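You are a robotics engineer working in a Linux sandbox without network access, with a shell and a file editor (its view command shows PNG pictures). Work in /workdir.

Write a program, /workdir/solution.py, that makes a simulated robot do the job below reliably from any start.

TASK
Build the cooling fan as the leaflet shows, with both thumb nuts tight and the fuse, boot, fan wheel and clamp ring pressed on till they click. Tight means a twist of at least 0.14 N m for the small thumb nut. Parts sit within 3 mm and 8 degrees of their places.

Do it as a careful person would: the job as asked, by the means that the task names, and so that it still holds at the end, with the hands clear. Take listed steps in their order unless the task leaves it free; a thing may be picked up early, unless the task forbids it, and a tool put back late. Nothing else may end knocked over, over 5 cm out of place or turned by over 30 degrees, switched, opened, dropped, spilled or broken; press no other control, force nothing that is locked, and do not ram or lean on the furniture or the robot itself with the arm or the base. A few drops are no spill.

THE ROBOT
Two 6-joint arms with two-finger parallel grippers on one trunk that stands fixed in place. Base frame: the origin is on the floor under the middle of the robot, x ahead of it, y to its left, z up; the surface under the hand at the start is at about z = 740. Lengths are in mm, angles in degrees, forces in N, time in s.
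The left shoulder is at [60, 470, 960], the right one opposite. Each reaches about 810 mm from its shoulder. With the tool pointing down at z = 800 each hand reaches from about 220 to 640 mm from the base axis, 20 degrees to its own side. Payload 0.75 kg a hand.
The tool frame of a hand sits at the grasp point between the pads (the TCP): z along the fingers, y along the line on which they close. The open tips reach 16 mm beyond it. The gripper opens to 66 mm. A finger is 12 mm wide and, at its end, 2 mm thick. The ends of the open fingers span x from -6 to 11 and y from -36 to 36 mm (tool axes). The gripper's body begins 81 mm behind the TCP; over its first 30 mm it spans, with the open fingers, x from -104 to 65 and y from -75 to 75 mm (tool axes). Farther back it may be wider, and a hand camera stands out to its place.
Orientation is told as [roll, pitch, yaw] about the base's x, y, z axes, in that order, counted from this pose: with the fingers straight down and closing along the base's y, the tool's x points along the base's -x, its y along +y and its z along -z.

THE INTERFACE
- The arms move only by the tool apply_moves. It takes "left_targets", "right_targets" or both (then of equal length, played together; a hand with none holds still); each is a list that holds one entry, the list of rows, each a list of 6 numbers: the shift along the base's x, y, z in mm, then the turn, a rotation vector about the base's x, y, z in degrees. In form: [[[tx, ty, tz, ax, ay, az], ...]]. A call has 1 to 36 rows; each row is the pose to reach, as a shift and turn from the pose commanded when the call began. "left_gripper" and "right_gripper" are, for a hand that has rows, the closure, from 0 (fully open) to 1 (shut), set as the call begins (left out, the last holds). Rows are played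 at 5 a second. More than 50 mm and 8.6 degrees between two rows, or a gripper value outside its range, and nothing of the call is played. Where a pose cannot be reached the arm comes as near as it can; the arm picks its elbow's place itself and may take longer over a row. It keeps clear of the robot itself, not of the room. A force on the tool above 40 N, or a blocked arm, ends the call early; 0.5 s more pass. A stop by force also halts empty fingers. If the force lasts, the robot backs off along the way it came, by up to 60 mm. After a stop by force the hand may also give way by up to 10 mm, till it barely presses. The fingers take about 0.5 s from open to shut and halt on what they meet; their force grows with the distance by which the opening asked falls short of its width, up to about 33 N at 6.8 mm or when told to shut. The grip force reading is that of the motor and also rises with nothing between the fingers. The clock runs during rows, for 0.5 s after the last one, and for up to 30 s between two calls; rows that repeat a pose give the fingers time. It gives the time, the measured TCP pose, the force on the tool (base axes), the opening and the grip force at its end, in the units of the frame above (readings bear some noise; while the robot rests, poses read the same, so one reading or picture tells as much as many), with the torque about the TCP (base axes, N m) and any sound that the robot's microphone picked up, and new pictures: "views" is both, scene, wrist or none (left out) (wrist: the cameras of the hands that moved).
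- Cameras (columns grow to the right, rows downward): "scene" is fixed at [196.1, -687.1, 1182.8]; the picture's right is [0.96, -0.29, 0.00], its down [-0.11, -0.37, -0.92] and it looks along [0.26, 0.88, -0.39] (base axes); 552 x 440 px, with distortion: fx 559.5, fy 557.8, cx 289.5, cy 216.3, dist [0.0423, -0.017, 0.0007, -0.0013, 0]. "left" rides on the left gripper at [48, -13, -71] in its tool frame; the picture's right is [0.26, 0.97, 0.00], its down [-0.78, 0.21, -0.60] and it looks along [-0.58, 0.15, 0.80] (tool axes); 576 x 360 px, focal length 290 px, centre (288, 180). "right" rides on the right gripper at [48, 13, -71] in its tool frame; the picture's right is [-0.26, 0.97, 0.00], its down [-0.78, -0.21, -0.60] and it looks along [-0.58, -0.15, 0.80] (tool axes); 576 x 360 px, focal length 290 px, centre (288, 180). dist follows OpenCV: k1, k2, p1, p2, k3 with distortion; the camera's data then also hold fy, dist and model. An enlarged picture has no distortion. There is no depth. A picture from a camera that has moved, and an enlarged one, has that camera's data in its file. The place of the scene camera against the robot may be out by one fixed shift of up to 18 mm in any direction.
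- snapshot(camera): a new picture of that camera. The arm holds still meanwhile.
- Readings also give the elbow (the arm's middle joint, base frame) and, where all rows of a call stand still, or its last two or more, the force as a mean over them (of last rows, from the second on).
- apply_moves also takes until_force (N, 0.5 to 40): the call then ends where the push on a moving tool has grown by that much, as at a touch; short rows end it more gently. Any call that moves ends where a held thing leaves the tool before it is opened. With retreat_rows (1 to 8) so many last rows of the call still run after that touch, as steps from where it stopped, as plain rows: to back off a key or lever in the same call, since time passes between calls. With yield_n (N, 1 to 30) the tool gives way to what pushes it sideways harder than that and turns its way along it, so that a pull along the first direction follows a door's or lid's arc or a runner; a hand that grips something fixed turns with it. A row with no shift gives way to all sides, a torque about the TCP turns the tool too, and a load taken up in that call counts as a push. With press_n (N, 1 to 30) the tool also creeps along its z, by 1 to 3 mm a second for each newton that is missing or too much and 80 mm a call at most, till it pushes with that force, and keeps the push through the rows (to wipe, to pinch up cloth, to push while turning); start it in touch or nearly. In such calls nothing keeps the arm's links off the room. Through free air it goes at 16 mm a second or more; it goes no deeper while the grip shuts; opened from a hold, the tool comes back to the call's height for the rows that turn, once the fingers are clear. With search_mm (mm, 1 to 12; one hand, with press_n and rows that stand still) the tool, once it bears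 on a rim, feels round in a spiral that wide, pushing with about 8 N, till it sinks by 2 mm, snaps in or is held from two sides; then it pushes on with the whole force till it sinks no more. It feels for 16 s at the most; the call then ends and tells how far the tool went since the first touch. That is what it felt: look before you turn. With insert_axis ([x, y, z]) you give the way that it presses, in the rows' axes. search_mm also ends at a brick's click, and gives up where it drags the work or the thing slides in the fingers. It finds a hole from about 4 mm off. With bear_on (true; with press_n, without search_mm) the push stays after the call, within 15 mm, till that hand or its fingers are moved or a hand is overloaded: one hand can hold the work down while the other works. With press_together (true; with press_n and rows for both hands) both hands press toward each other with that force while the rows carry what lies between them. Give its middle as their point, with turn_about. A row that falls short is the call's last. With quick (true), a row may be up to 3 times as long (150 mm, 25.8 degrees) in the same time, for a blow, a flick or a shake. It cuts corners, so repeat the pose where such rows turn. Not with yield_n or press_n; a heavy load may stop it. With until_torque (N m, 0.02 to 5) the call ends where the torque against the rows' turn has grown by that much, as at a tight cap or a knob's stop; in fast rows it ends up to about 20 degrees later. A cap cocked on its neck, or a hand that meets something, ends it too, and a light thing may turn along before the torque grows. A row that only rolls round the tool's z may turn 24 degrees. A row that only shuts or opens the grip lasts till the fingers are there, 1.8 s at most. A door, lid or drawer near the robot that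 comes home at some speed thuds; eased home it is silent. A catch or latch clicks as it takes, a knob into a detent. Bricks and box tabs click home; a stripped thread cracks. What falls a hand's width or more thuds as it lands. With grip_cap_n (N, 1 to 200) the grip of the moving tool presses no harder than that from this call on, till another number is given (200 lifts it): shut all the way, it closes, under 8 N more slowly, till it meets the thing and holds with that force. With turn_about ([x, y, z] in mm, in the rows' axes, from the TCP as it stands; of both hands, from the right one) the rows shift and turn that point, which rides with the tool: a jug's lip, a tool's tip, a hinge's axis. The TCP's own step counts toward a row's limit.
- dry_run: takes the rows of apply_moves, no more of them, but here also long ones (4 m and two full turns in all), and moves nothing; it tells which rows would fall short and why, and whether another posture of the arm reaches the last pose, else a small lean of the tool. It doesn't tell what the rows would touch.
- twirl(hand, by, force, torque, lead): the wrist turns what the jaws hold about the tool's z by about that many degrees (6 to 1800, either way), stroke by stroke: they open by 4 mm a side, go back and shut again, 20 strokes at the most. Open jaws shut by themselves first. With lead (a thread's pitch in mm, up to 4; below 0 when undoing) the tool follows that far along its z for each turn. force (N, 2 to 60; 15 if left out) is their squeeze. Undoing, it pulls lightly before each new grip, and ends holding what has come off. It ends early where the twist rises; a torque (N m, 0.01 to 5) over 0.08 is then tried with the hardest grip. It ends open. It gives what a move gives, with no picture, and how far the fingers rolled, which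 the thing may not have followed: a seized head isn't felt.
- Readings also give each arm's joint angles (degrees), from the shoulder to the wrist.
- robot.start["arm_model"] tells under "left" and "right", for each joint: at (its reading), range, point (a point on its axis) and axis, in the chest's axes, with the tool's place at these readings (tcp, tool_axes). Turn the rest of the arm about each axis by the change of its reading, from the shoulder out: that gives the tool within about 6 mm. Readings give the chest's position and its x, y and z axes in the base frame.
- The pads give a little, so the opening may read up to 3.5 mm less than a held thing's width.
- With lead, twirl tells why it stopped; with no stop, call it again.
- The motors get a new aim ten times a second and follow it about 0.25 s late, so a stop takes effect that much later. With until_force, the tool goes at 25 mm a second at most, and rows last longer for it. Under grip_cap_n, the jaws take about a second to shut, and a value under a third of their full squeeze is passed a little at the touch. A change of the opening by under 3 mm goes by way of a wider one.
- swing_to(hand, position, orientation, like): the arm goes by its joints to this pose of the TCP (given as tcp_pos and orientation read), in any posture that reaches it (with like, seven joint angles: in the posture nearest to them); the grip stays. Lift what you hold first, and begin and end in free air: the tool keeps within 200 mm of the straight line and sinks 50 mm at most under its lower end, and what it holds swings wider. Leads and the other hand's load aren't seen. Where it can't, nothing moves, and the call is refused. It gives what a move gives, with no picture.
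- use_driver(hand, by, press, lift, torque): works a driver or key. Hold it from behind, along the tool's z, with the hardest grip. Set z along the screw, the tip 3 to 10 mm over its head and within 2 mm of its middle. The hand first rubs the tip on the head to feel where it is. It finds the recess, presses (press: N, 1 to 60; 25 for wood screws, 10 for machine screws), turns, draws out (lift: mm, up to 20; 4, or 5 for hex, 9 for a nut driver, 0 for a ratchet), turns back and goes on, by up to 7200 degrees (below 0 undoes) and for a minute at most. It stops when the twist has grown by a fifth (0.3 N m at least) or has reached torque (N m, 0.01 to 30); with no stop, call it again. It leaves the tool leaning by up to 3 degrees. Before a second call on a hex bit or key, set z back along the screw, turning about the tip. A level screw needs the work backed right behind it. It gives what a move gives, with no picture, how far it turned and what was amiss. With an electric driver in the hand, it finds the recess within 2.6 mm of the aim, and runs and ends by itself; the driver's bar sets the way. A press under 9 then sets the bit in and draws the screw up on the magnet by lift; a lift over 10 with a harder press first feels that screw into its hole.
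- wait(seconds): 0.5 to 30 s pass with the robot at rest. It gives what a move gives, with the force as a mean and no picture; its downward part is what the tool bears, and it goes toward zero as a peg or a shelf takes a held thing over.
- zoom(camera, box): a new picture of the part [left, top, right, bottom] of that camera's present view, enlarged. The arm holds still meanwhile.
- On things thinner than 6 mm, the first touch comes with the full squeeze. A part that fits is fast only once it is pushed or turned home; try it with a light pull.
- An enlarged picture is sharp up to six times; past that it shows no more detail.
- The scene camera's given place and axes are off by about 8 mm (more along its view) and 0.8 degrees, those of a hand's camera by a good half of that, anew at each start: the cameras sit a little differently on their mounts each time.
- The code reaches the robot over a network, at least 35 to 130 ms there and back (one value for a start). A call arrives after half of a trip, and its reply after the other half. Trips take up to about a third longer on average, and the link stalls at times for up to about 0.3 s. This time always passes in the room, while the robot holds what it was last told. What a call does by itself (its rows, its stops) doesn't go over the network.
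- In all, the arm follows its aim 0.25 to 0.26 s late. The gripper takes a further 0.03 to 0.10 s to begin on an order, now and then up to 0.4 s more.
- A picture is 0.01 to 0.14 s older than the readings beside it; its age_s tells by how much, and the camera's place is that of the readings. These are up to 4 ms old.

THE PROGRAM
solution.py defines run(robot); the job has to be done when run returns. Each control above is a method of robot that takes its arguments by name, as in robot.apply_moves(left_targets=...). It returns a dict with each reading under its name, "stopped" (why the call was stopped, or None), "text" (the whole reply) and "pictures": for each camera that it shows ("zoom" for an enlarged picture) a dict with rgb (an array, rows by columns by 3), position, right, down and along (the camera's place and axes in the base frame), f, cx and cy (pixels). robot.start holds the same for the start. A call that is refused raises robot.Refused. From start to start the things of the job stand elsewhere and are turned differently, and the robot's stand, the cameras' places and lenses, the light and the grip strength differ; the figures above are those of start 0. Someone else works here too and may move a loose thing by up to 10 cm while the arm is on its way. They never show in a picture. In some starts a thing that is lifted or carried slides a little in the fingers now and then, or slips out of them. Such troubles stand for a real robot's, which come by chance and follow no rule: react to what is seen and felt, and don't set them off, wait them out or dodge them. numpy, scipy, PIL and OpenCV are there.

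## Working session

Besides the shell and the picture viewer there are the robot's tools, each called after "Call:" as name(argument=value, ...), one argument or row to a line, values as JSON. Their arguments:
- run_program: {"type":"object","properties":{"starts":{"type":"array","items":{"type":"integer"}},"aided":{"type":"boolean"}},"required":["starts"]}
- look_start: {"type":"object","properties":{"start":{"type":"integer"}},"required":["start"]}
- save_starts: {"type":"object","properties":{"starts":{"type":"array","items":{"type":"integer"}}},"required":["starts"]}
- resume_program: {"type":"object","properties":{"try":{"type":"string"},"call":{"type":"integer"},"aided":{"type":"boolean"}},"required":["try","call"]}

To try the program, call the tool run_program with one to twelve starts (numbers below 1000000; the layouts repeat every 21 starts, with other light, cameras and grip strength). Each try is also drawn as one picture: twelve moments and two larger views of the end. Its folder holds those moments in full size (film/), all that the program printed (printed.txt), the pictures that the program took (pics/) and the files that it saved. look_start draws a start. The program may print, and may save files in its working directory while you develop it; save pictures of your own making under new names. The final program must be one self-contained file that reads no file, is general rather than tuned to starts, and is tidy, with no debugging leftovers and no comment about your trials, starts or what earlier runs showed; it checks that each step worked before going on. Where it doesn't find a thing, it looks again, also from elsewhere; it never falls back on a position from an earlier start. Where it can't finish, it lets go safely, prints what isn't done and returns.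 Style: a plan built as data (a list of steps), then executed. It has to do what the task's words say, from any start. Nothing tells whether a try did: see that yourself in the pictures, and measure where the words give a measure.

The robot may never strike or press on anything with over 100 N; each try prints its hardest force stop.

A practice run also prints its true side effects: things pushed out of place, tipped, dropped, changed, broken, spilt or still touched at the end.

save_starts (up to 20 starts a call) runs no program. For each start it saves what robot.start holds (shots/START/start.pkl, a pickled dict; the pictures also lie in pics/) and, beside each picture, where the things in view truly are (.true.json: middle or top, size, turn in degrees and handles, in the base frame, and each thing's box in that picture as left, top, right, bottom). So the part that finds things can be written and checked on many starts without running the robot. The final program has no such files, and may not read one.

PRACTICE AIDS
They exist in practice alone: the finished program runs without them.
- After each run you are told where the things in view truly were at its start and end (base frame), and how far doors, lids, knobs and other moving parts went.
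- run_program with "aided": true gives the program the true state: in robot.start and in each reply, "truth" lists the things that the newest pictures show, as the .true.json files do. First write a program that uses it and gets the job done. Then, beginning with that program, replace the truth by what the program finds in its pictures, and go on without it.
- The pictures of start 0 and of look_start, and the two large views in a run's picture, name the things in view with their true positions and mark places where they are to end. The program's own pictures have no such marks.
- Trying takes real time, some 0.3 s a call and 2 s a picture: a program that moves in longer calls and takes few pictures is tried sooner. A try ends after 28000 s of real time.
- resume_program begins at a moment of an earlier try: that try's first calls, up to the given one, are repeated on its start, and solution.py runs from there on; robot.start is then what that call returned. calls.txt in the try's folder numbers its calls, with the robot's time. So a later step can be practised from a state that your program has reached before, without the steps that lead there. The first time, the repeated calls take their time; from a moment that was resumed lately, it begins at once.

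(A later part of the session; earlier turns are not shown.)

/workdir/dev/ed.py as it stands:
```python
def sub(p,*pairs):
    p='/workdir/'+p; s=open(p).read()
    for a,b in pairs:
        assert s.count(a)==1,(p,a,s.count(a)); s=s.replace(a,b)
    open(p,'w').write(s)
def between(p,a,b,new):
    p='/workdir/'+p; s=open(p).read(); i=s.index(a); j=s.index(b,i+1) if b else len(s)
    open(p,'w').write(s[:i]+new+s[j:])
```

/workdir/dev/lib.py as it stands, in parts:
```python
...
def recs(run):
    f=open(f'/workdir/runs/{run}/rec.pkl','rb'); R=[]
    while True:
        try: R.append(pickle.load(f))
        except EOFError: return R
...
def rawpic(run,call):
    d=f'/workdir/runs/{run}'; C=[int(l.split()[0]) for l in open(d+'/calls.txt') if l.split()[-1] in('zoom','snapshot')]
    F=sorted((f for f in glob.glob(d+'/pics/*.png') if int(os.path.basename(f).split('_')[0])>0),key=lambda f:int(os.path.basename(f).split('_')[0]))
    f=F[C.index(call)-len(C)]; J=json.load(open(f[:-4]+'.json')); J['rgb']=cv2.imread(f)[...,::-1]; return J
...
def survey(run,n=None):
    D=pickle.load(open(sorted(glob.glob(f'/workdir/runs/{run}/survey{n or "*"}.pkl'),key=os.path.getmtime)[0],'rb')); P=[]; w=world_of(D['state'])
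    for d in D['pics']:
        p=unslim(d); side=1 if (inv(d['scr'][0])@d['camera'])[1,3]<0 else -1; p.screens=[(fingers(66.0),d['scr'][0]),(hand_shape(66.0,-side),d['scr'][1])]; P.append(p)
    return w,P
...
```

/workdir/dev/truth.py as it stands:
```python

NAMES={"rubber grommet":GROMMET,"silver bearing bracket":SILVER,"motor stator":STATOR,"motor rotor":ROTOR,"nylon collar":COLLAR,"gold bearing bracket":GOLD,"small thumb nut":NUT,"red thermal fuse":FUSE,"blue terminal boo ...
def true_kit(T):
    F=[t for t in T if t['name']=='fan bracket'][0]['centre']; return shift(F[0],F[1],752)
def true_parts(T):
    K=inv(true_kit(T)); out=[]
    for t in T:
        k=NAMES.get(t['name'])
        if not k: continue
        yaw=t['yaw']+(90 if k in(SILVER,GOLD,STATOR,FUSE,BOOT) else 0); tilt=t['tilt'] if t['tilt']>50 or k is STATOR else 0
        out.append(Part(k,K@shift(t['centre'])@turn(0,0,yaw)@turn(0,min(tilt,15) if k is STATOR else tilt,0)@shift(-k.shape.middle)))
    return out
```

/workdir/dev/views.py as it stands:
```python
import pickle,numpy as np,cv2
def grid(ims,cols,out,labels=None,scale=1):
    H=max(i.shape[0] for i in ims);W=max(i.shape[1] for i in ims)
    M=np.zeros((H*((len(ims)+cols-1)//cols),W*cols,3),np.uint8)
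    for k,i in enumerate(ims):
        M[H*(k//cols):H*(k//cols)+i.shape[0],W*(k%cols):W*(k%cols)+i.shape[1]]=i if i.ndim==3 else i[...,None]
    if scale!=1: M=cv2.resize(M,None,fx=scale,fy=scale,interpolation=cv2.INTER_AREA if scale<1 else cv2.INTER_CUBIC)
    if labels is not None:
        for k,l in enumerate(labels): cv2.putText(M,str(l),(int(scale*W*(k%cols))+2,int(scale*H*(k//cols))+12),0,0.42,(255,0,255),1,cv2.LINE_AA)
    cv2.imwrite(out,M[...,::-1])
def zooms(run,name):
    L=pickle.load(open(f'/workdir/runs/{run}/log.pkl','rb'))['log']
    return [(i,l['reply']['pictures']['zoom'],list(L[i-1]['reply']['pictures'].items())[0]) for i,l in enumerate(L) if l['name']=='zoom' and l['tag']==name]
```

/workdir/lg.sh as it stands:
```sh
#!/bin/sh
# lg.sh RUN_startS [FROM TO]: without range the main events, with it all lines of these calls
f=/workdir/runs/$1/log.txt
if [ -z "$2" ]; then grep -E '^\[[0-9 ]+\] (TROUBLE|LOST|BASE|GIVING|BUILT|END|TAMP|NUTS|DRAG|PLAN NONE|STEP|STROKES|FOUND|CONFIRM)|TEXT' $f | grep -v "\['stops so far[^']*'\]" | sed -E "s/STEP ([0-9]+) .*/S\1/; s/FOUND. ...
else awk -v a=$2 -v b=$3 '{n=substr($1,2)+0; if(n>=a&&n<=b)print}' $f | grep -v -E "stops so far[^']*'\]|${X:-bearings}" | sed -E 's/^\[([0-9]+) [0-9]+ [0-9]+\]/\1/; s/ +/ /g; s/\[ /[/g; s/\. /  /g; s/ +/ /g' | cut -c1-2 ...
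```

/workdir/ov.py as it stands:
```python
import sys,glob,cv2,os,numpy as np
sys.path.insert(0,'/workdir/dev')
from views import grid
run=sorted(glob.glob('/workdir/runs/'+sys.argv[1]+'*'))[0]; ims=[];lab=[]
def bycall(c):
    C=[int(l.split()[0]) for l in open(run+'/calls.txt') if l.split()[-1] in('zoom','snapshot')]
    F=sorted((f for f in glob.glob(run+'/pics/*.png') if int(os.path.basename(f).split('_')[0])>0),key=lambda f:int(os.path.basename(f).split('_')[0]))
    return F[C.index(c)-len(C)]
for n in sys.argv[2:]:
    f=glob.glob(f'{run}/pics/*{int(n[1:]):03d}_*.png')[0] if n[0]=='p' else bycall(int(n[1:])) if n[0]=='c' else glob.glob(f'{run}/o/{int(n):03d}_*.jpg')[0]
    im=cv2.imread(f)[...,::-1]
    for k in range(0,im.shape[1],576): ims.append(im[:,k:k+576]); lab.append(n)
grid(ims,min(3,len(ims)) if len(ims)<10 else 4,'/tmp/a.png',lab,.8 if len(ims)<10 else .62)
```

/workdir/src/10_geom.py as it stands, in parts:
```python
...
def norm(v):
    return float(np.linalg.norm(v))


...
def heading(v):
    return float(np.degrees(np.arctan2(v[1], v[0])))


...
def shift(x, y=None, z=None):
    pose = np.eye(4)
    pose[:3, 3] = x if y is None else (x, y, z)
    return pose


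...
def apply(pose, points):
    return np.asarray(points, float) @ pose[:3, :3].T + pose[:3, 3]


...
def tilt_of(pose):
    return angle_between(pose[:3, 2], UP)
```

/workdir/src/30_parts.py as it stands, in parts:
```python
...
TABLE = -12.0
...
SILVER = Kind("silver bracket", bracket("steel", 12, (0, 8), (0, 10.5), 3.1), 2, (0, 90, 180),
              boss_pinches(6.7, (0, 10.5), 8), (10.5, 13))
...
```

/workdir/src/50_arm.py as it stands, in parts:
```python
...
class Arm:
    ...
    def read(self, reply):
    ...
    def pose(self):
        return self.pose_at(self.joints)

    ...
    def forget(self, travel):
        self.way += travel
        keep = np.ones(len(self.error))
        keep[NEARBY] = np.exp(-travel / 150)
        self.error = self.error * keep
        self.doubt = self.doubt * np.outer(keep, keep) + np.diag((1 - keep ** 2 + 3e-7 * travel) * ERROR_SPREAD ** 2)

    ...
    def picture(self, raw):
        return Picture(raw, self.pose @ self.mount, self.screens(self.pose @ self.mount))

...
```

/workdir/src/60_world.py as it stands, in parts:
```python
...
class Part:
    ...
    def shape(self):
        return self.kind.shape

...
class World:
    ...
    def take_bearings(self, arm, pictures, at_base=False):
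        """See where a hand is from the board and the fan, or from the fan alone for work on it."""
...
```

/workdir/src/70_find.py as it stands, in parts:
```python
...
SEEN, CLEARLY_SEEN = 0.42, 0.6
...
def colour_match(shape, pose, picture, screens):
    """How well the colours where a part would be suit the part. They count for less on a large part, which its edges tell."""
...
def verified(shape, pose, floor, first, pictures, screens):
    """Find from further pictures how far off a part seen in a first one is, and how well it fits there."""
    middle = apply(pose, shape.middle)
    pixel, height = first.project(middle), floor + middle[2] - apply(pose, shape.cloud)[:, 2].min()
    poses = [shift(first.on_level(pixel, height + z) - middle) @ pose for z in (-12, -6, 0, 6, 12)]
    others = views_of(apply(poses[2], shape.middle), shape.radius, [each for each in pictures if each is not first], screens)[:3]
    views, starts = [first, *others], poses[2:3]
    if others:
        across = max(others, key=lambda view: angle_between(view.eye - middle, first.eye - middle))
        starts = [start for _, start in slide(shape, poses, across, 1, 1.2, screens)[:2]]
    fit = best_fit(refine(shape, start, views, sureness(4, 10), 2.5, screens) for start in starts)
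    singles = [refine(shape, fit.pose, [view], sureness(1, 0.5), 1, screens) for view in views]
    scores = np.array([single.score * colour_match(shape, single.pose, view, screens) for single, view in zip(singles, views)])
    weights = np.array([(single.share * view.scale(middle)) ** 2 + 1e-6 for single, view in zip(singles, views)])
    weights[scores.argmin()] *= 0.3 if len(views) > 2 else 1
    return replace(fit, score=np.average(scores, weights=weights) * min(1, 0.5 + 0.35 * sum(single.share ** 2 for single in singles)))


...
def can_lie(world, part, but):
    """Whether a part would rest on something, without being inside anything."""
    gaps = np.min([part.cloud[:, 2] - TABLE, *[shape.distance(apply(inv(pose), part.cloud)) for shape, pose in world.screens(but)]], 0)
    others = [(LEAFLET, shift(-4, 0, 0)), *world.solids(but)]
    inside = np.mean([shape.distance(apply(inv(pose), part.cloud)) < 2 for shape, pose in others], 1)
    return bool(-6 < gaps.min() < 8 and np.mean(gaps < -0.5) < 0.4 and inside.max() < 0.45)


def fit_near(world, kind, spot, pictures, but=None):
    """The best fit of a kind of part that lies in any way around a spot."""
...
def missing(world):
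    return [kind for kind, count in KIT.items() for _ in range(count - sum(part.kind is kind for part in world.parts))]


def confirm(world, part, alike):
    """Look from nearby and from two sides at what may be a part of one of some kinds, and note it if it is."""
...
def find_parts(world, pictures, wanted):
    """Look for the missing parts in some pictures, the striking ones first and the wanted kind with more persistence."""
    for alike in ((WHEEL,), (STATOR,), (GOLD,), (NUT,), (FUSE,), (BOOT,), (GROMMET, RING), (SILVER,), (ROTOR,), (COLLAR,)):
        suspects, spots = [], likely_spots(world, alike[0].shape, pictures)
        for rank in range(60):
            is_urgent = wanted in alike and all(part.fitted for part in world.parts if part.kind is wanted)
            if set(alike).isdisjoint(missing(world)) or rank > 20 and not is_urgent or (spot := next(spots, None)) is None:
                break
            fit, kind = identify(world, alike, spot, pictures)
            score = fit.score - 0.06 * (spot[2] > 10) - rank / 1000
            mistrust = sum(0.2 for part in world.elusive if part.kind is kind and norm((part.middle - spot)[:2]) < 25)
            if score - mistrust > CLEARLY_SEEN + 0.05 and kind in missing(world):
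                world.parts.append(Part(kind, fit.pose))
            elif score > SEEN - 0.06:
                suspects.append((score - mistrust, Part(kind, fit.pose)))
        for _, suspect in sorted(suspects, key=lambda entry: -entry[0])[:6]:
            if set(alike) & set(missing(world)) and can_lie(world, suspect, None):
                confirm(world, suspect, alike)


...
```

```bash
cd /workdir; X='bearings|edge|wiggle|CHECKP' N=26 ./lg.sh 042_start17 449 525 | cut -c1-200;  X='bearings|edge|wiggle|CHECKP' N=16 ./lg.sh 042_start17 757 777 | cut -c1-200; grep "silver" runs/042_start17/log.txt | grep refit | head -3 | cut -c1-200; ls runs/042_start17/*.pkl
```

```text
449 refit o023 fan wheel sc 0.71 sh 0.99 gr 0.9 [80 -253.7 -3 ] tilt 0 [-0.4 -0.2] yaw -98.1 moved [0.9 1.2 -3.8 0.5 -0.1 0.4] TRUE d[1 0 -2.] T0 Y36 z[0 41.]
449 refit o024 fan wheel sc 0.78 sh 1.00 gr -0.1 [79.1 -254.6 1.2] tilt 0 [-0.3 0 ] yaw -98.3 moved [-0 0.4 0.3 0.2 -0 0.2] TRUE d[-0 -1 2.] T0 Y36 z[0 41.]
449 refit o025 stator sc 0.70 sh 1.00 gr -0.1 [67.2 186.8 8.4] tilt 1 [0.7 -1.3] yaw -64.8 moved [0.1 -0.2 0.4 0.1 0 -0.2] TRUE d[-0 1 -1.] T1 Y-155 z[0 41.]
449 refit o026 stator sc 0.72 sh 1.00 gr -0.0 [69.1 187.4 10.4] tilt 2 [0 -1.5] yaw -64.8 moved [2 0.4 2.3 0.3 -0.7 -0.3] TRUE d[1 2 1.] T1 Y-155 z[0 41.]
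449 refit o027 gold bracket sc 0.77 sh 1.00 gr -0.3 [-136.8 -130.5 -0.1] tilt 1 [-1.4 -0.2] yaw 12.2 moved [0.5 0.4 -0.5 0.1 -0.7 0.1] TRUE d[0 0 0.] T0 Y102 z[0 21.]
449 refit o028 gold bracket sc 0.67 sh 1.00 gr -0.7 [-137.4 -130.3 -0 ] tilt 1 [-0.1 -0.9] yaw 12.2 moved [-0.2 0.7 -0.4 0.9 0.6 0.1] TRUE d[-0 1 0.] T0 Y102 z[0 21.]
449 refit o029 gold bracket sc 0.59 sh 1.00 gr -1.2 [-137.1 -131.6 -0.3] tilt 1 [-0.1 0.8] yaw 12.2 moved [0.2 -0.7 -0.7 -0.9 0.6 0.1] TRUE d[-0 -0 0.] T0 Y102 z[0 21.]
449 refit o030 thumb nut sc 0.82 sh 1.00 gr -0.7 [-193.3 57.8 -12.1] tilt 1 [0.2 -0.8] yaw 1.1 moved [1.3 0.4 -1.5 2.5 -1 -0 ] TRUE d[-0 1 0.] T0 Y28 z[-12 7.]
449 refit o031 thumb nut sc 0.80 sh 1.00 gr -0.7 [-194.7 57.1 -11.3] tilt 1 [0.3 -1.2] yaw 1.0 moved [-0.1 -0.3 -0.7 2.9 -0.9 -0 ] TRUE d[-2 -0 1.] T0 Y28 z[-12 7.]
449 refit o032 thumb nut sc 0.72 sh 1.00 gr -0.8 [-146 -37.4 -0.5] tilt 1 [-0.7 -1.1] yaw -175.3 moved [0.5 0.3 -0.7 -0.2 -0.6 -0 ] TRUE d[-0 0 0.] T0 Y-52 z[0 19.]
449 refit o033 thumb nut sc 0.74 sh 1.00 gr -0.6 [-147 -37.6 -0.4] tilt 0 [-0.4 0.2] yaw -175.3 moved [-0.4 0.1 -0.6 -1.5 -0.3 -0 ] TRUE d[-1 0 0.] T0 Y-52 z[0 19.]
449 refit o034 thumb nut sc 0.72 sh 1.00 gr -0.7 [-146.1 -38.1 -0.2] tilt 1 [-0.5 -0.8] yaw -175.4 moved [0.5 -0.4 -0.4 -0.5 -0.4 -0 ] TRUE d[-0 -0 0.] T0 Y-52 z[0 19.]
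449 refit o035 fuse sc 0.90 sh 1.00 gr -0.8 [-100.9 4.5 -0.3] tilt 1 [-1.4 -0.5] yaw 84.6 moved [0.5 0.5 -0.6 -0.1 -0.9 -0.3] TRUE d[-0 0 0.] T0 Y174 z[0 17.]
449 refit o036 fuse sc 0.88 sh 1.00 gr -0.6 [-101.2 3.7 -0.3] tilt 1 [0.4 0.4] yaw 86.2 moved [0.2 -0.3 -0.5 -1 0.8 1.3] TRUE d[-0 -0 0.] T0 Y174 z[0 17.]
449 refit o037 fuse sc 0.88 sh 1.00 gr -0.9 [-101.9 4.6 -0.2] tilt 1 [0 -1.4] yaw 83.1 moved [-0.5 0.6 -0.4 0.8 0.5 -1.8] TRUE d[-1 0 0.] T0 Y174 z[0 17.]
449 refit o038 boot sc 0.85 sh 1.00 gr -0.6 [-192.1 -152.7 -11.8] tilt 0 [-0.4 0.2] yaw 163.8 moved [0.7 0.6 -0.5 0.1 -0.6 1.3] TRUE d[-0 0 1.] T0 Y163 z[-12 5.]
449 refit o039 boot sc 0.92 sh 1.00 gr -0.7 [-193 -153.3 -12.3] tilt 1 [-0.7 0.5] yaw 161.7 moved [-0.2 -0.1 -1 -0.2 -0.8 -0.8] TRUE d[-1 -0 0.] T0 Y163 z[-12 5.]
449 refit o040 boot sc 0.90 sh 1.00 gr -0.6 [-193 -152.6 -11.5] tilt 1 [0.6 -0.8] yaw 161.7 moved [-0.2 0.7 -0.2 1.1 0.4 -0.8] TRUE d[-1 0 1.] T0 Y163 z[-12 5.]
449 refit o041 clamp ring sc 0.76 sh 1.00 gr 0.0 [-131.8 -286.7 -5.2] tilt 46 [-4.6 -41.2] yaw -90.9 moved [-0.4 0.1 0.1 3.5 -1.1 -0.7] TRUE d[-0 0 -0.] T43 Y21 z[-15 10.]
449 refit o042 clamp ring sc 0.81 sh 1.00 gr -1.4 [-130.4 -286.7 -6.6] tilt 42 [-4.3 -38 ] yaw -91.2 moved [1 0.1 -1.3 -1 -0.6 -0.7] TRUE d[1 0 -1.] T43 Y21 z[-15 10.]
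449 refit o043 clamp ring sc 0.77 sh 1.00 gr -0.6 [-130.9 -286.9 -6 ] tilt 45 [-4.7 -40.5] yaw -90.7 moved [0.5 -0.1 -0.6 2.4 -1.1 -0.8] TRUE d[1 -0 -1.] T43 Y21 z[-15 10.]
449 refit o044 rotor sc 0.62 sh 1.00 gr -2.3 [-172.8 192.5 -14.5] tilt 1 [0 -0.8] yaw -27.2 moved [0.7 -0.4 -2.7 0.9 -0.5 -0 ] TRUE d[-1 -0 -2.] T0 Y117 z[-12 70.]
449 refit o045 rotor sc 0.59 sh 1.00 gr -2.9 [-173.5 192.3 -15.7] tilt 1 [1 -0.6] yaw -24.0 moved [-0 -0.5 -4 0.7 0.4 -0 ] TRUE d[-1 -0 -4.] T0 Y117 z[-12 70.]
449 refit o046 rotor sc 0.70 sh 1.00 gr -0.9 [-174 192 -12.7] tilt 2 [0.3 -2 ] yaw -24.8 moved [-0.5 -0.9 -0.9 2.1 -0.3 -0 ] TRUE d[-2 -1 -1.] T0 Y117 z[-12 70.]
449 refit o047 collar sc 0.74 sh 1.00 gr 0.7 [-254.6 16.3 -10.3] tilt 2 [1.5 0.3] yaw 7.8 moved [-0.3 -0.5 0.6 0.2 0.7 -0 ] TRUE d[-1 -2 2.] T0 Y-51 z[-12 -4.]
449 refit o048 collar sc 0.77 sh 1.00 gr 2.1 [-254.2 19.2 -10.7] tilt 1 [1.4 -0.2] yaw 7.8 moved [0.1 2.4 0.2 0.7 0.6 -0 ] TRUE d[-0 1 1.] T0 Y-51 z[-12 -4.]
757 refit o082 collar sc 0.85 sh 0.91 gr 3.0 [-11.5 -0.5 57 ] tilt 1 [-0.9 0.4] yaw -60.0 moved [0.4 -0.2 0.6 -0.4 -0.9 0 ] TRUE d[0 -0 -0.] T0 Y-23 z[56 65.]
757 check_seat -> 0.6616085278721684
757 STEP 8 put the gold bracket on
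758 PLAN gold bracket [-137 -131 11.] T1 left (0, 0, 16) az -73 lean 10 -> [-12 -0 56.] T0 az -90 lean 10 [-38 47 60 -4 67 58.] 0.0 0.4s
759 travel right [8 -25 118 0 70 0.] True
760 travel left [-58 48 61 1 61 25.] True
763 refit o083 gold bracket sc 0.67 sh 0.94 gr -0.5 [-137 -131.7 -0.1] tilt 1 [0.1 1.2] yaw 11.8 moved [0.3 -0.8 -0.6 -1.3 0.9 -0.3] TRUE d[0 -0 0.] T0 Y102 z[0 21.]
764 glide [-137 -130.5 47.2] miss [-0.2 1.6 -2.1 0.4 0.1 0.2] F [-5 6 3.]
766 refit o084 gold bracket sc 0.69 sh 0.99 gr -0.6 [-137.2 -131.1 0.4] tilt 1 [0.1 0.8] yaw 11.8 moved [-0.2 0.6 0.5 0.5 -0.1 -0 ] TRUE d[-0 0 1.] T0 Y102 z[0 21.]
767 glide [-136.9 -131.6 33.3] miss [1.7 -0.5 1 -0.6 -0.2 0.2] F [-3 6 2.]
772 grip 0.0 -> 17.9 6.6 moved [0.1 -0.5 0.3 0.1 0 -0 ]
773 grip 0.0 -> 17.3 33.1 moved [0.3 -0.1 0 -0.1 -0 0 ]
774 glide [-136.4 -132.5 40.6] miss [-0.1 -0.2 0.4 0.1 0.1 -0.1] F [0 -1 -4.]
775 TEXT apply_moves ['stopped in row 3 (left hand): the held thing left the tool; the commanded pose is now the measured one']
775 TROUBLE Stopped('the left arm was stopped: stopped in row 3 (left hand): the held thing left the tool; the commanded pose is now the measured one') ['carry_out', 'action', 'fit_part', 'pick', 'gli
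776 LOST gold bracket [-135 -134 39.]
[264 243 376]  refit o016 silver bracket sc 0.12 sh 0.77 gr -1.5 [ 35.5 271.   -2.9] tilt 18 [-7.6 15.5] yaw 18.9 moved [ -1.8 -18.5  -1.   -1.1  -4.5   2. ] TRUE d[  31. -102.    9.] T0 Y-66 z[-12.  
[454 416 623]  refit o050 silver bracket sc 0.74 sh 0.94 gr -2.0 [  3.9 375.2 -11.8] tilt 5 [-5.1 -0.2] yaw 23.9 moved [ 1.7  0.2  0.3 -0.6 -3.4 -0.1] TRUE d[-1.  0.  0.] T0 Y-66 z[-12.   0.]
[457 419 626]  refit o051 silver bracket sc 0.75 sh 0.98 gr -0.9 [  2.7 376.4 -10.8] tilt 0 [-0.3 -0.1] yaw 24.0 moved [-0.6  1.4  1.5  0.1 -0.2 -0.2] TRUE d[-1.  1.  1.] T0 Y-66 z[-12.   0.]
runs/042_start17/rec.pkl
runs/042_start17/survey130.pkl
runs/042_start17/survey345.pkl
runs/042_start17/survey449.pkl
runs/042_start17/survey506.pkl
runs/042_start17/survey818.pkl
```

```bash
cd /workdir; X='edge|wiggle|CHECKP' N=16 ./lg.sh 042_start17 305 322 | cut -c1-200; X='bearings|edge|wiggle|CHECKP' N=12 ./lg.sh 042_start17 450 466 | cut -c1-200; python ov.py 042_start17 c308 c309 c312 c313 c317 c321
```

```text
305 refit o017 stator sc 0.75 sh 1.00 gr -0.5 [67.3 187.5 8.9] tilt 2 [0.2 -2.1] yaw -64.9 moved [0.2 0.5 0.9 0.9 -0.4 -0.4] TRUE d[-0 2 -0.] T1 Y-155 z[0 41.]
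305 refit o018 stator sc 0.69 sh 1.00 gr -0.8 [66.7 186.4 8.2] tilt 1 [0.5 -0.9] yaw -65.2 moved [-0.4 -0.6 0.1 -0.3 -0.2 -0.6] TRUE d[-1 1 -1.] T1 Y-155 z[0 41.]
305 refit o019 stator sc 0.70 sh 0.93 gr -0.2 [67.1 187 9.8] tilt 1 [0.2 -1.2] yaw -65.0 moved [-0 0 1.7 -0 -0.5 -0.4] TRUE d[-1 1 1.] T1 Y-155 z[0 41.]
305 refit o020 thumb nut sc 0.74 sh 0.56 gr -0.6 [-193.5 59 -13.2] tilt 1 [0 -0.7] yaw 1.6 moved [1 1.7 -2.7 2.5 -1.1 -0 ] TRUE d[-1 2 -1.] T0 Y28 z[-12 7.]
305 refit o021 rotor sc 0.64 sh 1.00 gr -1.3 [-172.1 194.7 -11.8] tilt 1 [0 -0.9] yaw -27.7 moved [1.4 1.8 -0 0.9 -0.5 -0 ] TRUE d[-0 2 0.] T0 Y117 z[-12 70.]
305 refit o022 rotor sc 0.78 sh 0.81 gr -0.2 [-172.5 192.8 -11.9] tilt 3 [-0.7 -2.5] yaw -23.5 moved [1 -0.1 -0.2 2.6 -1.2 -0 ] TRUE d[-1 -1 0.] T0 Y117 z[-12 70.]
306 travel left [-8 4 124 3 44 -40.] True
309 bearings left 0.74 [-1.5 -0.4 -0.51 0.02 0.39 -0.11]
310 travel left [1 25 87 -1 85 12.] True
313 bearings left 0.71 [0.66 0.03 0.15 -0.06 -0.22 0.02]
313 CONFIRM silver bracket [3 376 -4.] False 0.00
314 travel left [-8 4 124 3 44 -40.] True
317 bearings left 0.74 [-1.11 -0.37 -0.65 0.08 0.33 -0.08]
318 travel left [1 25 87 -1 85 12.] True
321 bearings left 0.73 [0.46 0.1 0.06 -0.03 -0.14 0.05]
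321 CONFIRM silver bracket [3 375 -4.] False 0.33
450 PLAN silver bracket [2 375 -6.] T2 left (0, 0, 6.7) az -46 lean 5 -> [-12 0 28.] T0 az -89 lean 5 [-40 54 54 0 69 55.] 0.0 0.5s
451 travel left [1 31 97 -0 48 74.] True
454 refit o050 silver bracket sc 0.74 sh 0.94 gr -2.0 [3.9 375.2 -11.8] tilt 5 [-5.1 -0.2] yaw 23.9 moved [1.7 0.2 0.3 -0.6 -3.4 -0.1] TRUE d[-1 0 0.] T0 Y-66 z[-12 0.]
455 glide [3.9 373.5 25.6] miss [1.1 -0.4 -0.4 0.2 -0.1 -0.1] F [-5 -1 2.]
457 refit o051 silver bracket sc 0.75 sh 0.98 gr -0.9 [2.7 376.4 -10.8] tilt 0 [-0.3 -0.1] yaw 24.0 moved [-0.6 1.4 1.5 0.1 -0.2 -0.2] TRUE d[-1 1 1.] T0 Y-66 z[-12 0.]
458 glide [3.7 374.2 12.2] miss [0.9 0.4 0.3 0 -0.2 -0.1] F [0 -0 1.]
462 grip 0.0 -> 17.9 5.6 moved [2.1 0.7 2.2 0.2 0.1 -0.1]
463 grip 0.0 -> 17.2 33.2 moved [0.8 -0.5 -0 -0.2 -0.1 -0.1]
464 TEXT apply_moves ['stopped in row 3 (left hand): the held thing left the tool; the commanded pose is now the measured one']
464 TROUBLE Stopped('the left arm was stopped: stopped in row 3 (left hand): the held thing left the tool; the commanded pose is now the measured one') ['carry_out', 'action', 'fit_part', 'pick', 'gli
465 LOST silver bracket [4 378 6.]
```

View /tmp/a.png

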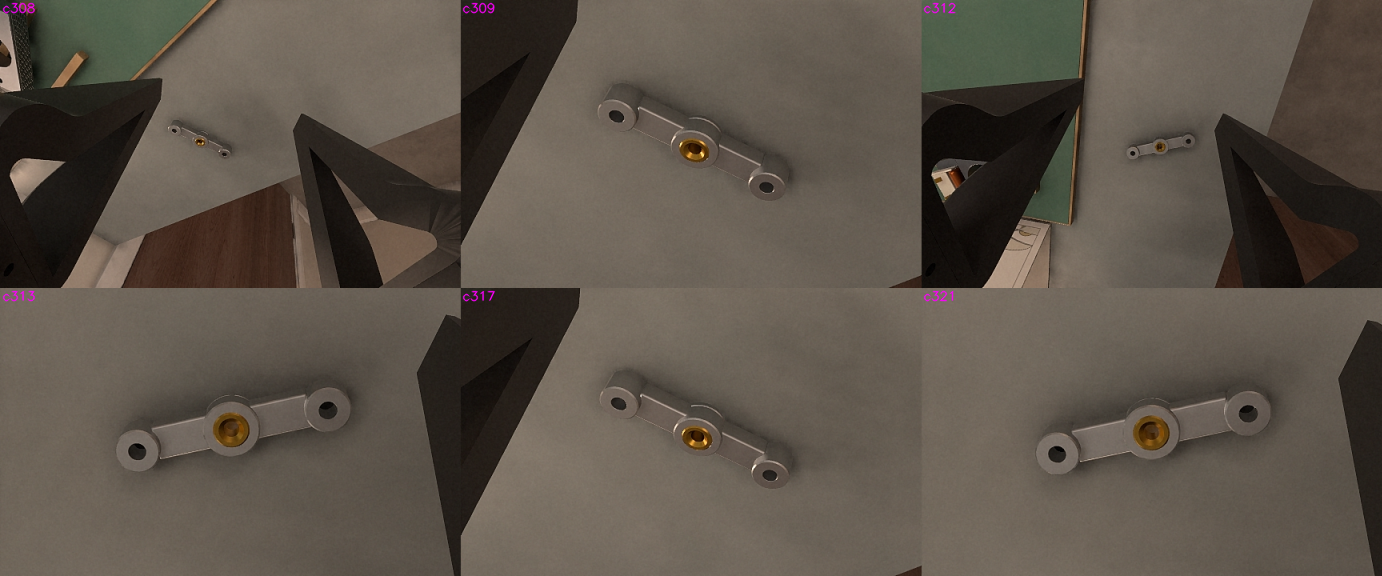

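```bash
cd /workdir/dev; export OMP_NUM_THREADS=1; grep -n "def zoom" -A22 ../src/50_arm.py | head -60; python - <<EOF
from lib import *
import lib
S=lib._m
w,P=survey('042_start17',345)
a=w.arms[0]
R={r['n']:r for r in recs('042_start17')} if 'n' in recs('042_start17')[0] else None
print(recs('042_start17')[0].keys())
EOF
```

```text
177:    def zoom(self, points, margin):
178-        """An enlarged picture of some points, with a margin in mm."""
179-        view = self.view_from(self.pose, self.width)
180-        pixels = np.clip(view.project(points), 0, view.size)
181-        wanted = np.ptp(pixels, axis=0) + 2 * margin * view.scale(np.mean(points, 0))
182-        size = view.size * np.clip(np.ceil(72 * max(wanted / view.size)), 12, 60) / 72
183-        corner = np.clip((pixels.min(0) + pixels.max(0) - size) / 2, 0, view.size - size).round()
184-        box = np.r_[corner, corner + size].round().astype(int).tolist()
185-        return self.picture(self.robot.zoom(camera=self.name, box=box)["pictures"]["zoom"])
186-
187-    def mosaic(self, wide):
188-        """A wide picture in three times the detail, put together from enlarged ones that are brought to its exposure."""
189-        step, tiles = wide.size // 3, []
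190-        for top, left in itertools.product(range(0, wide.size[1], step[1]), range(0, wide.size[0], step[0])):
191-            right, bottom = (step + (left, top)).tolist()
192-            tile = self.robot.zoom(camera=self.name, box=[left, top, right, bottom])["pictures"]["zoom"]["rgb"]
193-            small, coarse = cv2.resize(tile, step, interpolation=cv2.INTER_AREA), wide.rgb[top:bottom, left:right]
194-            unclipped = small.max(2) < 245
195-            gain = (coarse[unclipped].sum(0) + 1.0) / (small[unclipped].sum(0) + 1.0)
196-            tiles.append(np.where(tile < 245, np.minimum(tile * gain, 255), cv2.resize(coarse, wide.size)))
197-        cx, cy = 3 * (wide.centre + 0.5)
198-        rgb = np.vstack([np.hstack(tiles[first:first + 3]) for first in (0, 3, 6)])
199-        return Picture({"rgb": rgb, "f": 3 * wide.focal, "cx": cx, "cy": cy}, wide.camera, wide.screens)
dict_keys(['n', 'arm', 'q0', 'o0', 'path', 'touching', 'strain', 'part', 'q1', 'o1', 'w', 'F', 'T'])
```

```bash
cd /workdir/dev; export OMP_NUM_THREADS=1; cat > conf1.py <<EOF
from lib import *
import lib
S=lib._m
def rebuilt(run,n,calls,k=0):
    w,_=survey(run,n); a=w.arms[k]; R={r['n']:r for r in recs(run)}; P=[]
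    for c in calls:
        a.joints=R[max(m for m in R if m<c and R[m]['arm']==a.name)]['q1']; a.forget(300)
        Q=[a.picture(rawpic(run,c-1)),a.picture(rawpic(run,c))]; w.take_bearings(a,Q); P.append(Q[1])
    return w,P
def verbose():
    ov,oro,osl=S.verified,S.rocked,S.slide
    def v(shape,pose,floor,first,pics,scr):
        f=ov(shape,pose,floor,first,pics,scr); print('   verified',round(f.score,2),apply(f.pose,shape.middle).round(),round(tilt_of(f.pose)),round(heading(f.pose[:3,0]))); return f
    def r(shape,pose,pic,scr):
        f=oro(shape,pose,pic,scr); print('  rocked', round(tilt_of(pose)),round(heading(pose[:3,0])),'->',round(f.score,2),round(colour_match(shape,f.pose,pic,scr),2),apply(f.pose,shape.middle).round(),round(tilt_of(f.pose)),round(heading(f.pose[:3,0]))); return f
    def sl(shape,*a,**k):
        r=osl(shape,*a,**k)
        if k.get('peaks'): print(' slide',[(round(m,2),round(colour_match(shape,p,a[1],[]),2),round(heading(p[:3,1]))) for m,p in r[:3]])
        return r
    S.verified,S.rocked,S.slide=v,r,sl
if __name__=='__main__':
    w,P=rebuilt('042_start17',345,(309,313)); verbose()
    print(fit_near(w,SILVER,np.array((3,376,-12.)),P).score)
EOF
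python conf1.py
```

```text
 slide [(0.83, 1.0, 113), (0.65, 1.0, 120), (0.55, 1.0, 105)]
 slide [(0.62, 1.0, 113), (0.57, 1.0, -66), (0.5, 1.0, 120)]
 slide [(0.8, 1.0, 113), (0.63, 1.0, 120), (0.54, 1.0, 105)]
  rocked 0 23 -> 0.7 1.0 [  4. 375.  -6.] 2 24
   verified 0.67 [  5. 376. -12.] 2 24
  rocked 0 30 -> 0.69 1.0 [  4. 375.  -7.] 2 24
   verified 0.67 [  5. 376. -12.] 2 24
  rocked 90 23 -> 0.37 1.0 [  3. 376.  -1.] 77 27
   verified 0.34 [  7. 377. -15.] 77 28
  rocked 90 -156 -> 0.4 1.0 [  1. 374.  -3.] 90 116
   verified 0.28 [  5. 377. -17.] 86 -166
  rocked 180 -157 -> 0.56 1.0 [  5. 376.  -8.] 163 -156
   verified 0.45 [  6. 376. -13.] 167 -158
  rocked 180 -150 -> 0.56 1.0 [  5. 376.  -8.] 164 -156
   verified 0.43 [  7. 377. -14.] 163 -157
 slide [(0.56, 1.0, 113), (0.44, 1.0, 120), (0.44, 1.0, 105)]
 slide [(0.4, 1.0, 113), (0.35, np.float64(0.85), -59), (0.35, 1.0, 120)]
 slide [(0.47, 1.0, 113), (0.38, 1.0, 105), (0.37, 1.0, 120)]
  rocked 0 23 -> 0.65 1.0 [  1. 376.  -7.] 3 25
   verified 0.46 [  7. 376. -15.] 16 24
  rocked 0 30 -> 0.65 1.0 [  1. 376.  -7.] 3 25
   verified 0.46 [  7. 376. -15.] 16 24
  rocked 90 23 -> 0.44 1.0 [ -1. 375.  -5.] 80 29
   verified 0.34 [  7. 377. -15.] 77 27
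  rocked 180 -157 -> 0.4 1.0 [ -2. 375.  -9.] 166 -161
   verified 0.44 [  5. 376. -16.] 175 -157
  rocked 180 -165 -> 0.4 1.0 [ -3. 375.  -8.] 165 -154
   verified 0.45 [  5. 376. -16.] 176 -157
0.0
```

```bash
cd /workdir; python - <<'EOF'
exec(open('/workdir/dev/ed.py').read())
sub('src/70_find.py',
('''    return replace(fit, score=np.average(scores, weights=weights) * min(1, 0.5 + 0.35 * sum(single.share ** 2 for single in singles)))
''','''    coverage = min(1, 0.5 + 0.35 * sum(single.share ** 2 for single in singles))
    sunk = np.clip(TABLE - apply(fit.pose, shape.cloud)[:, 2].min(), 0, 6)
    return replace(fit, pose=shift(0, 0, sunk) @ fit.pose, score=coverage * np.average(scores, weights=weights))
'''),
('''            if score - mistrust > CLEARLY_SEEN + 0.05 and kind in missing(world):
''','''            if score - mistrust > CLEARLY_SEEN + 0.04 and spot[2] <= 10 and kind in missing(world):
'''),
('''        for _, suspect in sorted(suspects, key=lambda entry: -entry[0])[:6]:
            if set(alike) & set(missing(world)) and can_lie(world, suspect, None):
                confirm(world, suspect, alike)
''','''        for _ in range(6):
            if suspects and set(alike) & set(missing(world)):
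                _, likeliest = max(suspects, key=lambda entry: entry[0])
                suspects = [entry for entry in suspects if norm(entry[1].middle - likeliest.middle) > 8]
                if can_lie(world, likeliest, None):
                    confirm(world, likeliest, alike)
'''))
EOF
X='bearings|wiggle|CHECKP' N=12 ./lg.sh 042_start17 458 464 | cut -c1-200; X='bearings|wiggle|CHECKP' N=12 ./lg.sh 042_start17 767 774 | cut -c1-200; sed -n 1,176p src/50_arm.py
```

```text
458 glide [3.7 374.2 12.2] miss [0.9 0.4 0.3 0 -0.2 -0.1] F [0 -0 1.]
459 edge [2 375.8 -5.3] [-0.3 0.2 0.2] p0 F [0 -1 2] 32.6
460 edge [1.7 377.4 -7 ] [0.1 0.2 -0.2] p0 F [-3 -1 2] 32.6
461 edge [2.9 375.8 -5.2] [-0.4 0.4 0.1] p0 F [-5 -1 0] 32.6
462 grip 0.0 -> 17.9 5.6 moved [2.1 0.7 2.2 0.2 0.1 -0.1]
463 grip 0.0 -> 17.2 33.2 moved [0.8 -0.5 -0 -0.2 -0.1 -0.1]
464 TEXT apply_moves ['stopped in row 3 (left hand): the held thing left the tool; the commanded pose is now the measured one']
464 TROUBLE Stopped('the left arm was stopped: stopped in row 3 (left hand): the held thing left the tool; the commanded pose is now the measured one') ['carry_out', 'action', 'fit_part', 'pick', 'gli
767 glide [-136.9 -131.6 33.3] miss [1.7 -0.5 1 -0.6 -0.2 0.2] F [-3 6 2.]
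768 edge [-136.1 -130.5 15.9] [-0.2 -0 -0.1] p0 F [-3 6 2] 33.0
769 edge [-136.5 -130.7 15.2] [-0 0.1 -0.1] p0 F [-6 9 1] 33.0
770 edge [-138.2 -131.6 16.7] [0 0.5 -0 ] p0 F [-5 7 1] 33.0
771 edge [-137.1 -130.9 16.8] [0.3 0.2 0 ] p0 F [-4 7 1] 33.0
772 grip 0.0 -> 17.9 6.6 moved [0.1 -0.5 0.3 0.1 0 -0 ]
773 grip 0.0 -> 17.3 33.1 moved [0.3 -0.1 0 -0.1 -0 0 ]
774 glide [-136.4 -132.5 40.6] miss [-0.1 -0.2 0.4 0.1 0.1 -0.1] F [0 -1 -4.]
# ---------------------------------------------------------------------------
# An arm: its sag and friction, the error of its readings, its camera
# ---------------------------------------------------------------------------

JOINT_LOW = np.array([-110, -45, 27, -165, 8, -172])
JOINT_HIGH = np.array([110, 71.4, 160, 165, 120, 172])
ORDER_LIMITS = JOINT_LOW - 5, np.array([113, 69.8, 163, 168, 123, 174])
# By how many degrees the joints trail their orders. The sag and a part of the friction grow with the arm's outreach.
FRICTION = np.array([0.14, 0.1, 0.2, 0.2, 0.22, 0.18])
SAG = np.array([0, 1.3, 0.5, 0, 0, 0])
FRICTION_PER_SAG = np.array([0, 0.64, 0.42, 0, 0, 0])
MOST_SAG = 1.87
STIFFNESS = np.array([1.15, 3.1, 4.0, 1.2, 1.6, 0.13])
SIDEWAYS = np.array([1, 1, 0.3, 0.25, 0.25, 0.25])

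# The error of the readings: joint offsets, shoulder shift, flex, tool offset, and a rest that holds only nearby.
OFFSETS, STAND, FLEX, TOOL, NEARBY = slice(0, 6), slice(6, 9), 9, slice(10, 16), slice(16, 22)
ERROR_SPREAD = np.r_[1.7, 0.8, 1.5, 2.8, 2.5, 2.5, 16, 16, 6, 0.8, [0.5] * 3, [0.3] * 3, [0.7] * 3, [0.2] * 3]


class Trouble(Exception):
    """Something didn't go as planned; weight tells how much of the patience for a step that uses up."""

    def __init__(self, message, weight=1.0):
        super().__init__(message)
        self.weight = weight


class Stopped(Trouble):
    """The robot cut a move short."""


def joint_margin(joints):
    """How many degrees the joints are inside their working range."""
    return np.minimum(joints - JOINT_LOW, JOINT_HIGH - joints).min(-1)


def leaning(azimuth, lean):
    """The tool's axes with the fingers leaning from straight down toward an azimuth, closing across it."""
    return turn(0, 0, azimuth) @ turn(0, -lean, 0) @ TOOL_DOWN


def outreach(joints):
    """How far the wrist is out, as a share of the usual working distance."""
    upper, lower = np.radians(joints[..., 1] + ELBOW_OFFSET), np.radians(joints[..., 1] + joints[..., 2])
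    return (UPPER_ARM * np.sin(upper) + FOREARM * np.sin(lower)) / 520


def carried(offset):
    """Turns the nudge of a pose into that of a pose which rides with it, so far off."""
    matrix = np.eye(6)
    matrix[:3, 3:] = np.radians(np.cross(np.eye(3), offset)).T
    return matrix


def line_to(start, goal, stride):
    """Poses along the straight way, about stride mm apart and closer toward the end."""
    step = difference(goal, start)
    count = int(np.ceil(max(norm(step[:3]), 5 * norm(step[3:]), 0.1) / stride * 1.5))
    return [nudged(start, step * (1 - (1 - k / count) ** 1.5)) for k in range(1, count + 1)]


class Arm:
    def __init__(self, robot, name):
        side = 1 if name == "left" else -1
        self.robot, self.name, self.side = robot, name, side
        self.stand = shift(60, 470 * side, 960)
        self.shoulder = self.stand
        self.mount = placed(turn(0, 0, -90 - 14.8 * side) @ turn(36.63, 0, 0) @ turn(0, 0, 180), (48, -13 * side, -71))
        self.error, self.doubt = np.zeros(22), np.diag(ERROR_SPREAD ** 2.0)
        self.way, self.clicked = 0.0, False
        self.other = self.part = self.held = self.pinch = None
        self.lens = Picture(robot.start["pictures"][name], self.mount)
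        self.read(robot.start)
        self.ordered = self.joints - SAG / 2
        self.order_is_known = False

    def read(self, reply):
        pose = shift(reply[f"{self.name}_tcp_pos"])
        pose[:3, :3] = Rotation.from_euler("xyz", reply[f"{self.name}_orientation"], degrees=True).as_matrix()
        self.joints = inverse(inv(self.stand) @ pose @ TOOL_DOWN)
        self.width = float(reply[f"{self.name}_gripper_width"])
        self.squeeze = float(reply[f"{self.name}_grasp_force"])
        self.force = np.array(reply[f"{self.name}_wrist_force"], float)
        self.torque = np.array(reply[f"{self.name}_torque"], float)
        self.reply = reply

    def call(self, control, **arguments):
        try:
            reply = getattr(self.robot, control)(**arguments)
        except self.robot.Refused as refusal:
            raise Trouble(f"the robot refused a move: {refusal}") from refusal
        for sound in re.findall(r"\b(snap|click|pop)\b", reply["text"]):
            self.clicked = self.other.clicked = sound != "pop"
        self.read(reply)
        self.other.read(reply)

    # Where the hand truly is

    def pose_at(self, joints, error=None):
        error = self.error if error is None else error
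        true = joints + error[OFFSETS] + np.eye(6)[1] * error[FLEX] * outreach(joints)
        return nudged(shift(error[STAND]) @ self.shoulder @ forward(true) @ nudged(np.eye(4), error[TOOL]), error[NEARBY])

    def joints_for(self, poses):
        poses, nearby = np.array(poses), self.error[NEARBY]
        poses[..., :3, 3] -= nearby[:3]
        poses[..., :3, :3] = turn(-nearby[3:])[:3, :3] @ poses[..., :3, :3]
        true = inverse(inv(shift(self.error[STAND]) @ self.shoulder) @ poses @ inv(nudged(np.eye(4), self.error[TOOL])))
        joints = true - self.error[OFFSETS]
        joints[..., 1] -= self.error[FLEX] * outreach(joints)
        return joints

    @property
    def pose(self):
        return self.pose_at(self.joints)

    def shape(self, width=None):
        return hand_shape(round(self.width if width is None else width, 1), self.side)

    def balls(self, joints=None):
        """Balls (x, y, z, radius) that enclose the hand, the forearm and the load."""
        joints = self.joints if joints is None else joints
        pose = self.pose_at(joints)
        upper = self.shoulder @ turn(0, 0, joints[0]) @ turn(0, joints[1] + ELBOW_OFFSET, 0)
        forearm = np.linspace(apply(pose, -HAND_LENGTH * UP), apply(upper, UPPER_ARM * UP), 6)[1:]
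        balls = [np.c_[apply(pose, HAND_BALLS[:, :3]), HAND_BALLS[:, 3]], np.c_[forearm, [52] * 5]]
        if self.part:
            balls.append([*apply(pose @ self.held, self.part.shape.middle), self.part.shape.radius])
        return np.vstack(balls)

    def error_rates(self):
        here = self.pose
        return np.array([difference(self.pose_at(self.joints, self.error + step), here)
                         for step in 0.01 * np.eye(len(self.error))]).T / 0.01

    def scene_doubt(self):
        """The covariance of the kit's pose as the hand's camera sees it."""
        rates, to_kit = self.error_rates(), carried(-self.pose[:3, 3])
        return to_kit @ (rates @ self.doubt @ rates.T + np.linalg.inv(sureness(0.2, 0.05))) @ to_kit.T

    def learn(self, seen, noise):
        """Take in that the hand was seen at a pose, with that covariance."""
        before = self.error
        for _ in range(2):
            rates = self.error_rates()
            gain = self.doubt @ rates.T @ np.linalg.inv(rates @ self.doubt @ rates.T + noise)
            self.error = before + gain @ (difference(seen, self.pose) + rates @ (self.error - before))
        self.doubt = self.doubt - gain @ rates @ self.doubt
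        self.doubt = (self.doubt + self.doubt.T) / 2

    def forget(self, travel):
        self.way += travel
        keep = np.ones(len(self.error))
        keep[NEARBY] = np.exp(-travel / 150)
        self.error = self.error * keep
        self.doubt = self.doubt * np.outer(keep, keep) + np.diag((1 - keep ** 2 + 3e-7 * travel) * ERROR_SPREAD ** 2)

    # Seeing

    def screens(self, camera):
        return [(fingers(round(self.width, 1)), camera @ inv(self.mount)), (self.other.shape(), self.other.pose)]

    def picture(self, raw):
        return Picture(raw, self.pose @ self.mount, self.screens(self.pose @ self.mount))

    def snapshot(self):
        self.way = 0.0
        return self.picture(self.robot.snapshot(camera=self.name)["pictures"][self.name])

    def view_from(self, pose, width):
        """What the camera would take in from a pose of the hand."""
        view = copy.copy(self.lens)
        view.camera, view.screens = pose @ self.mount, [(fingers(round(width, 1)), pose)]
        return view
```

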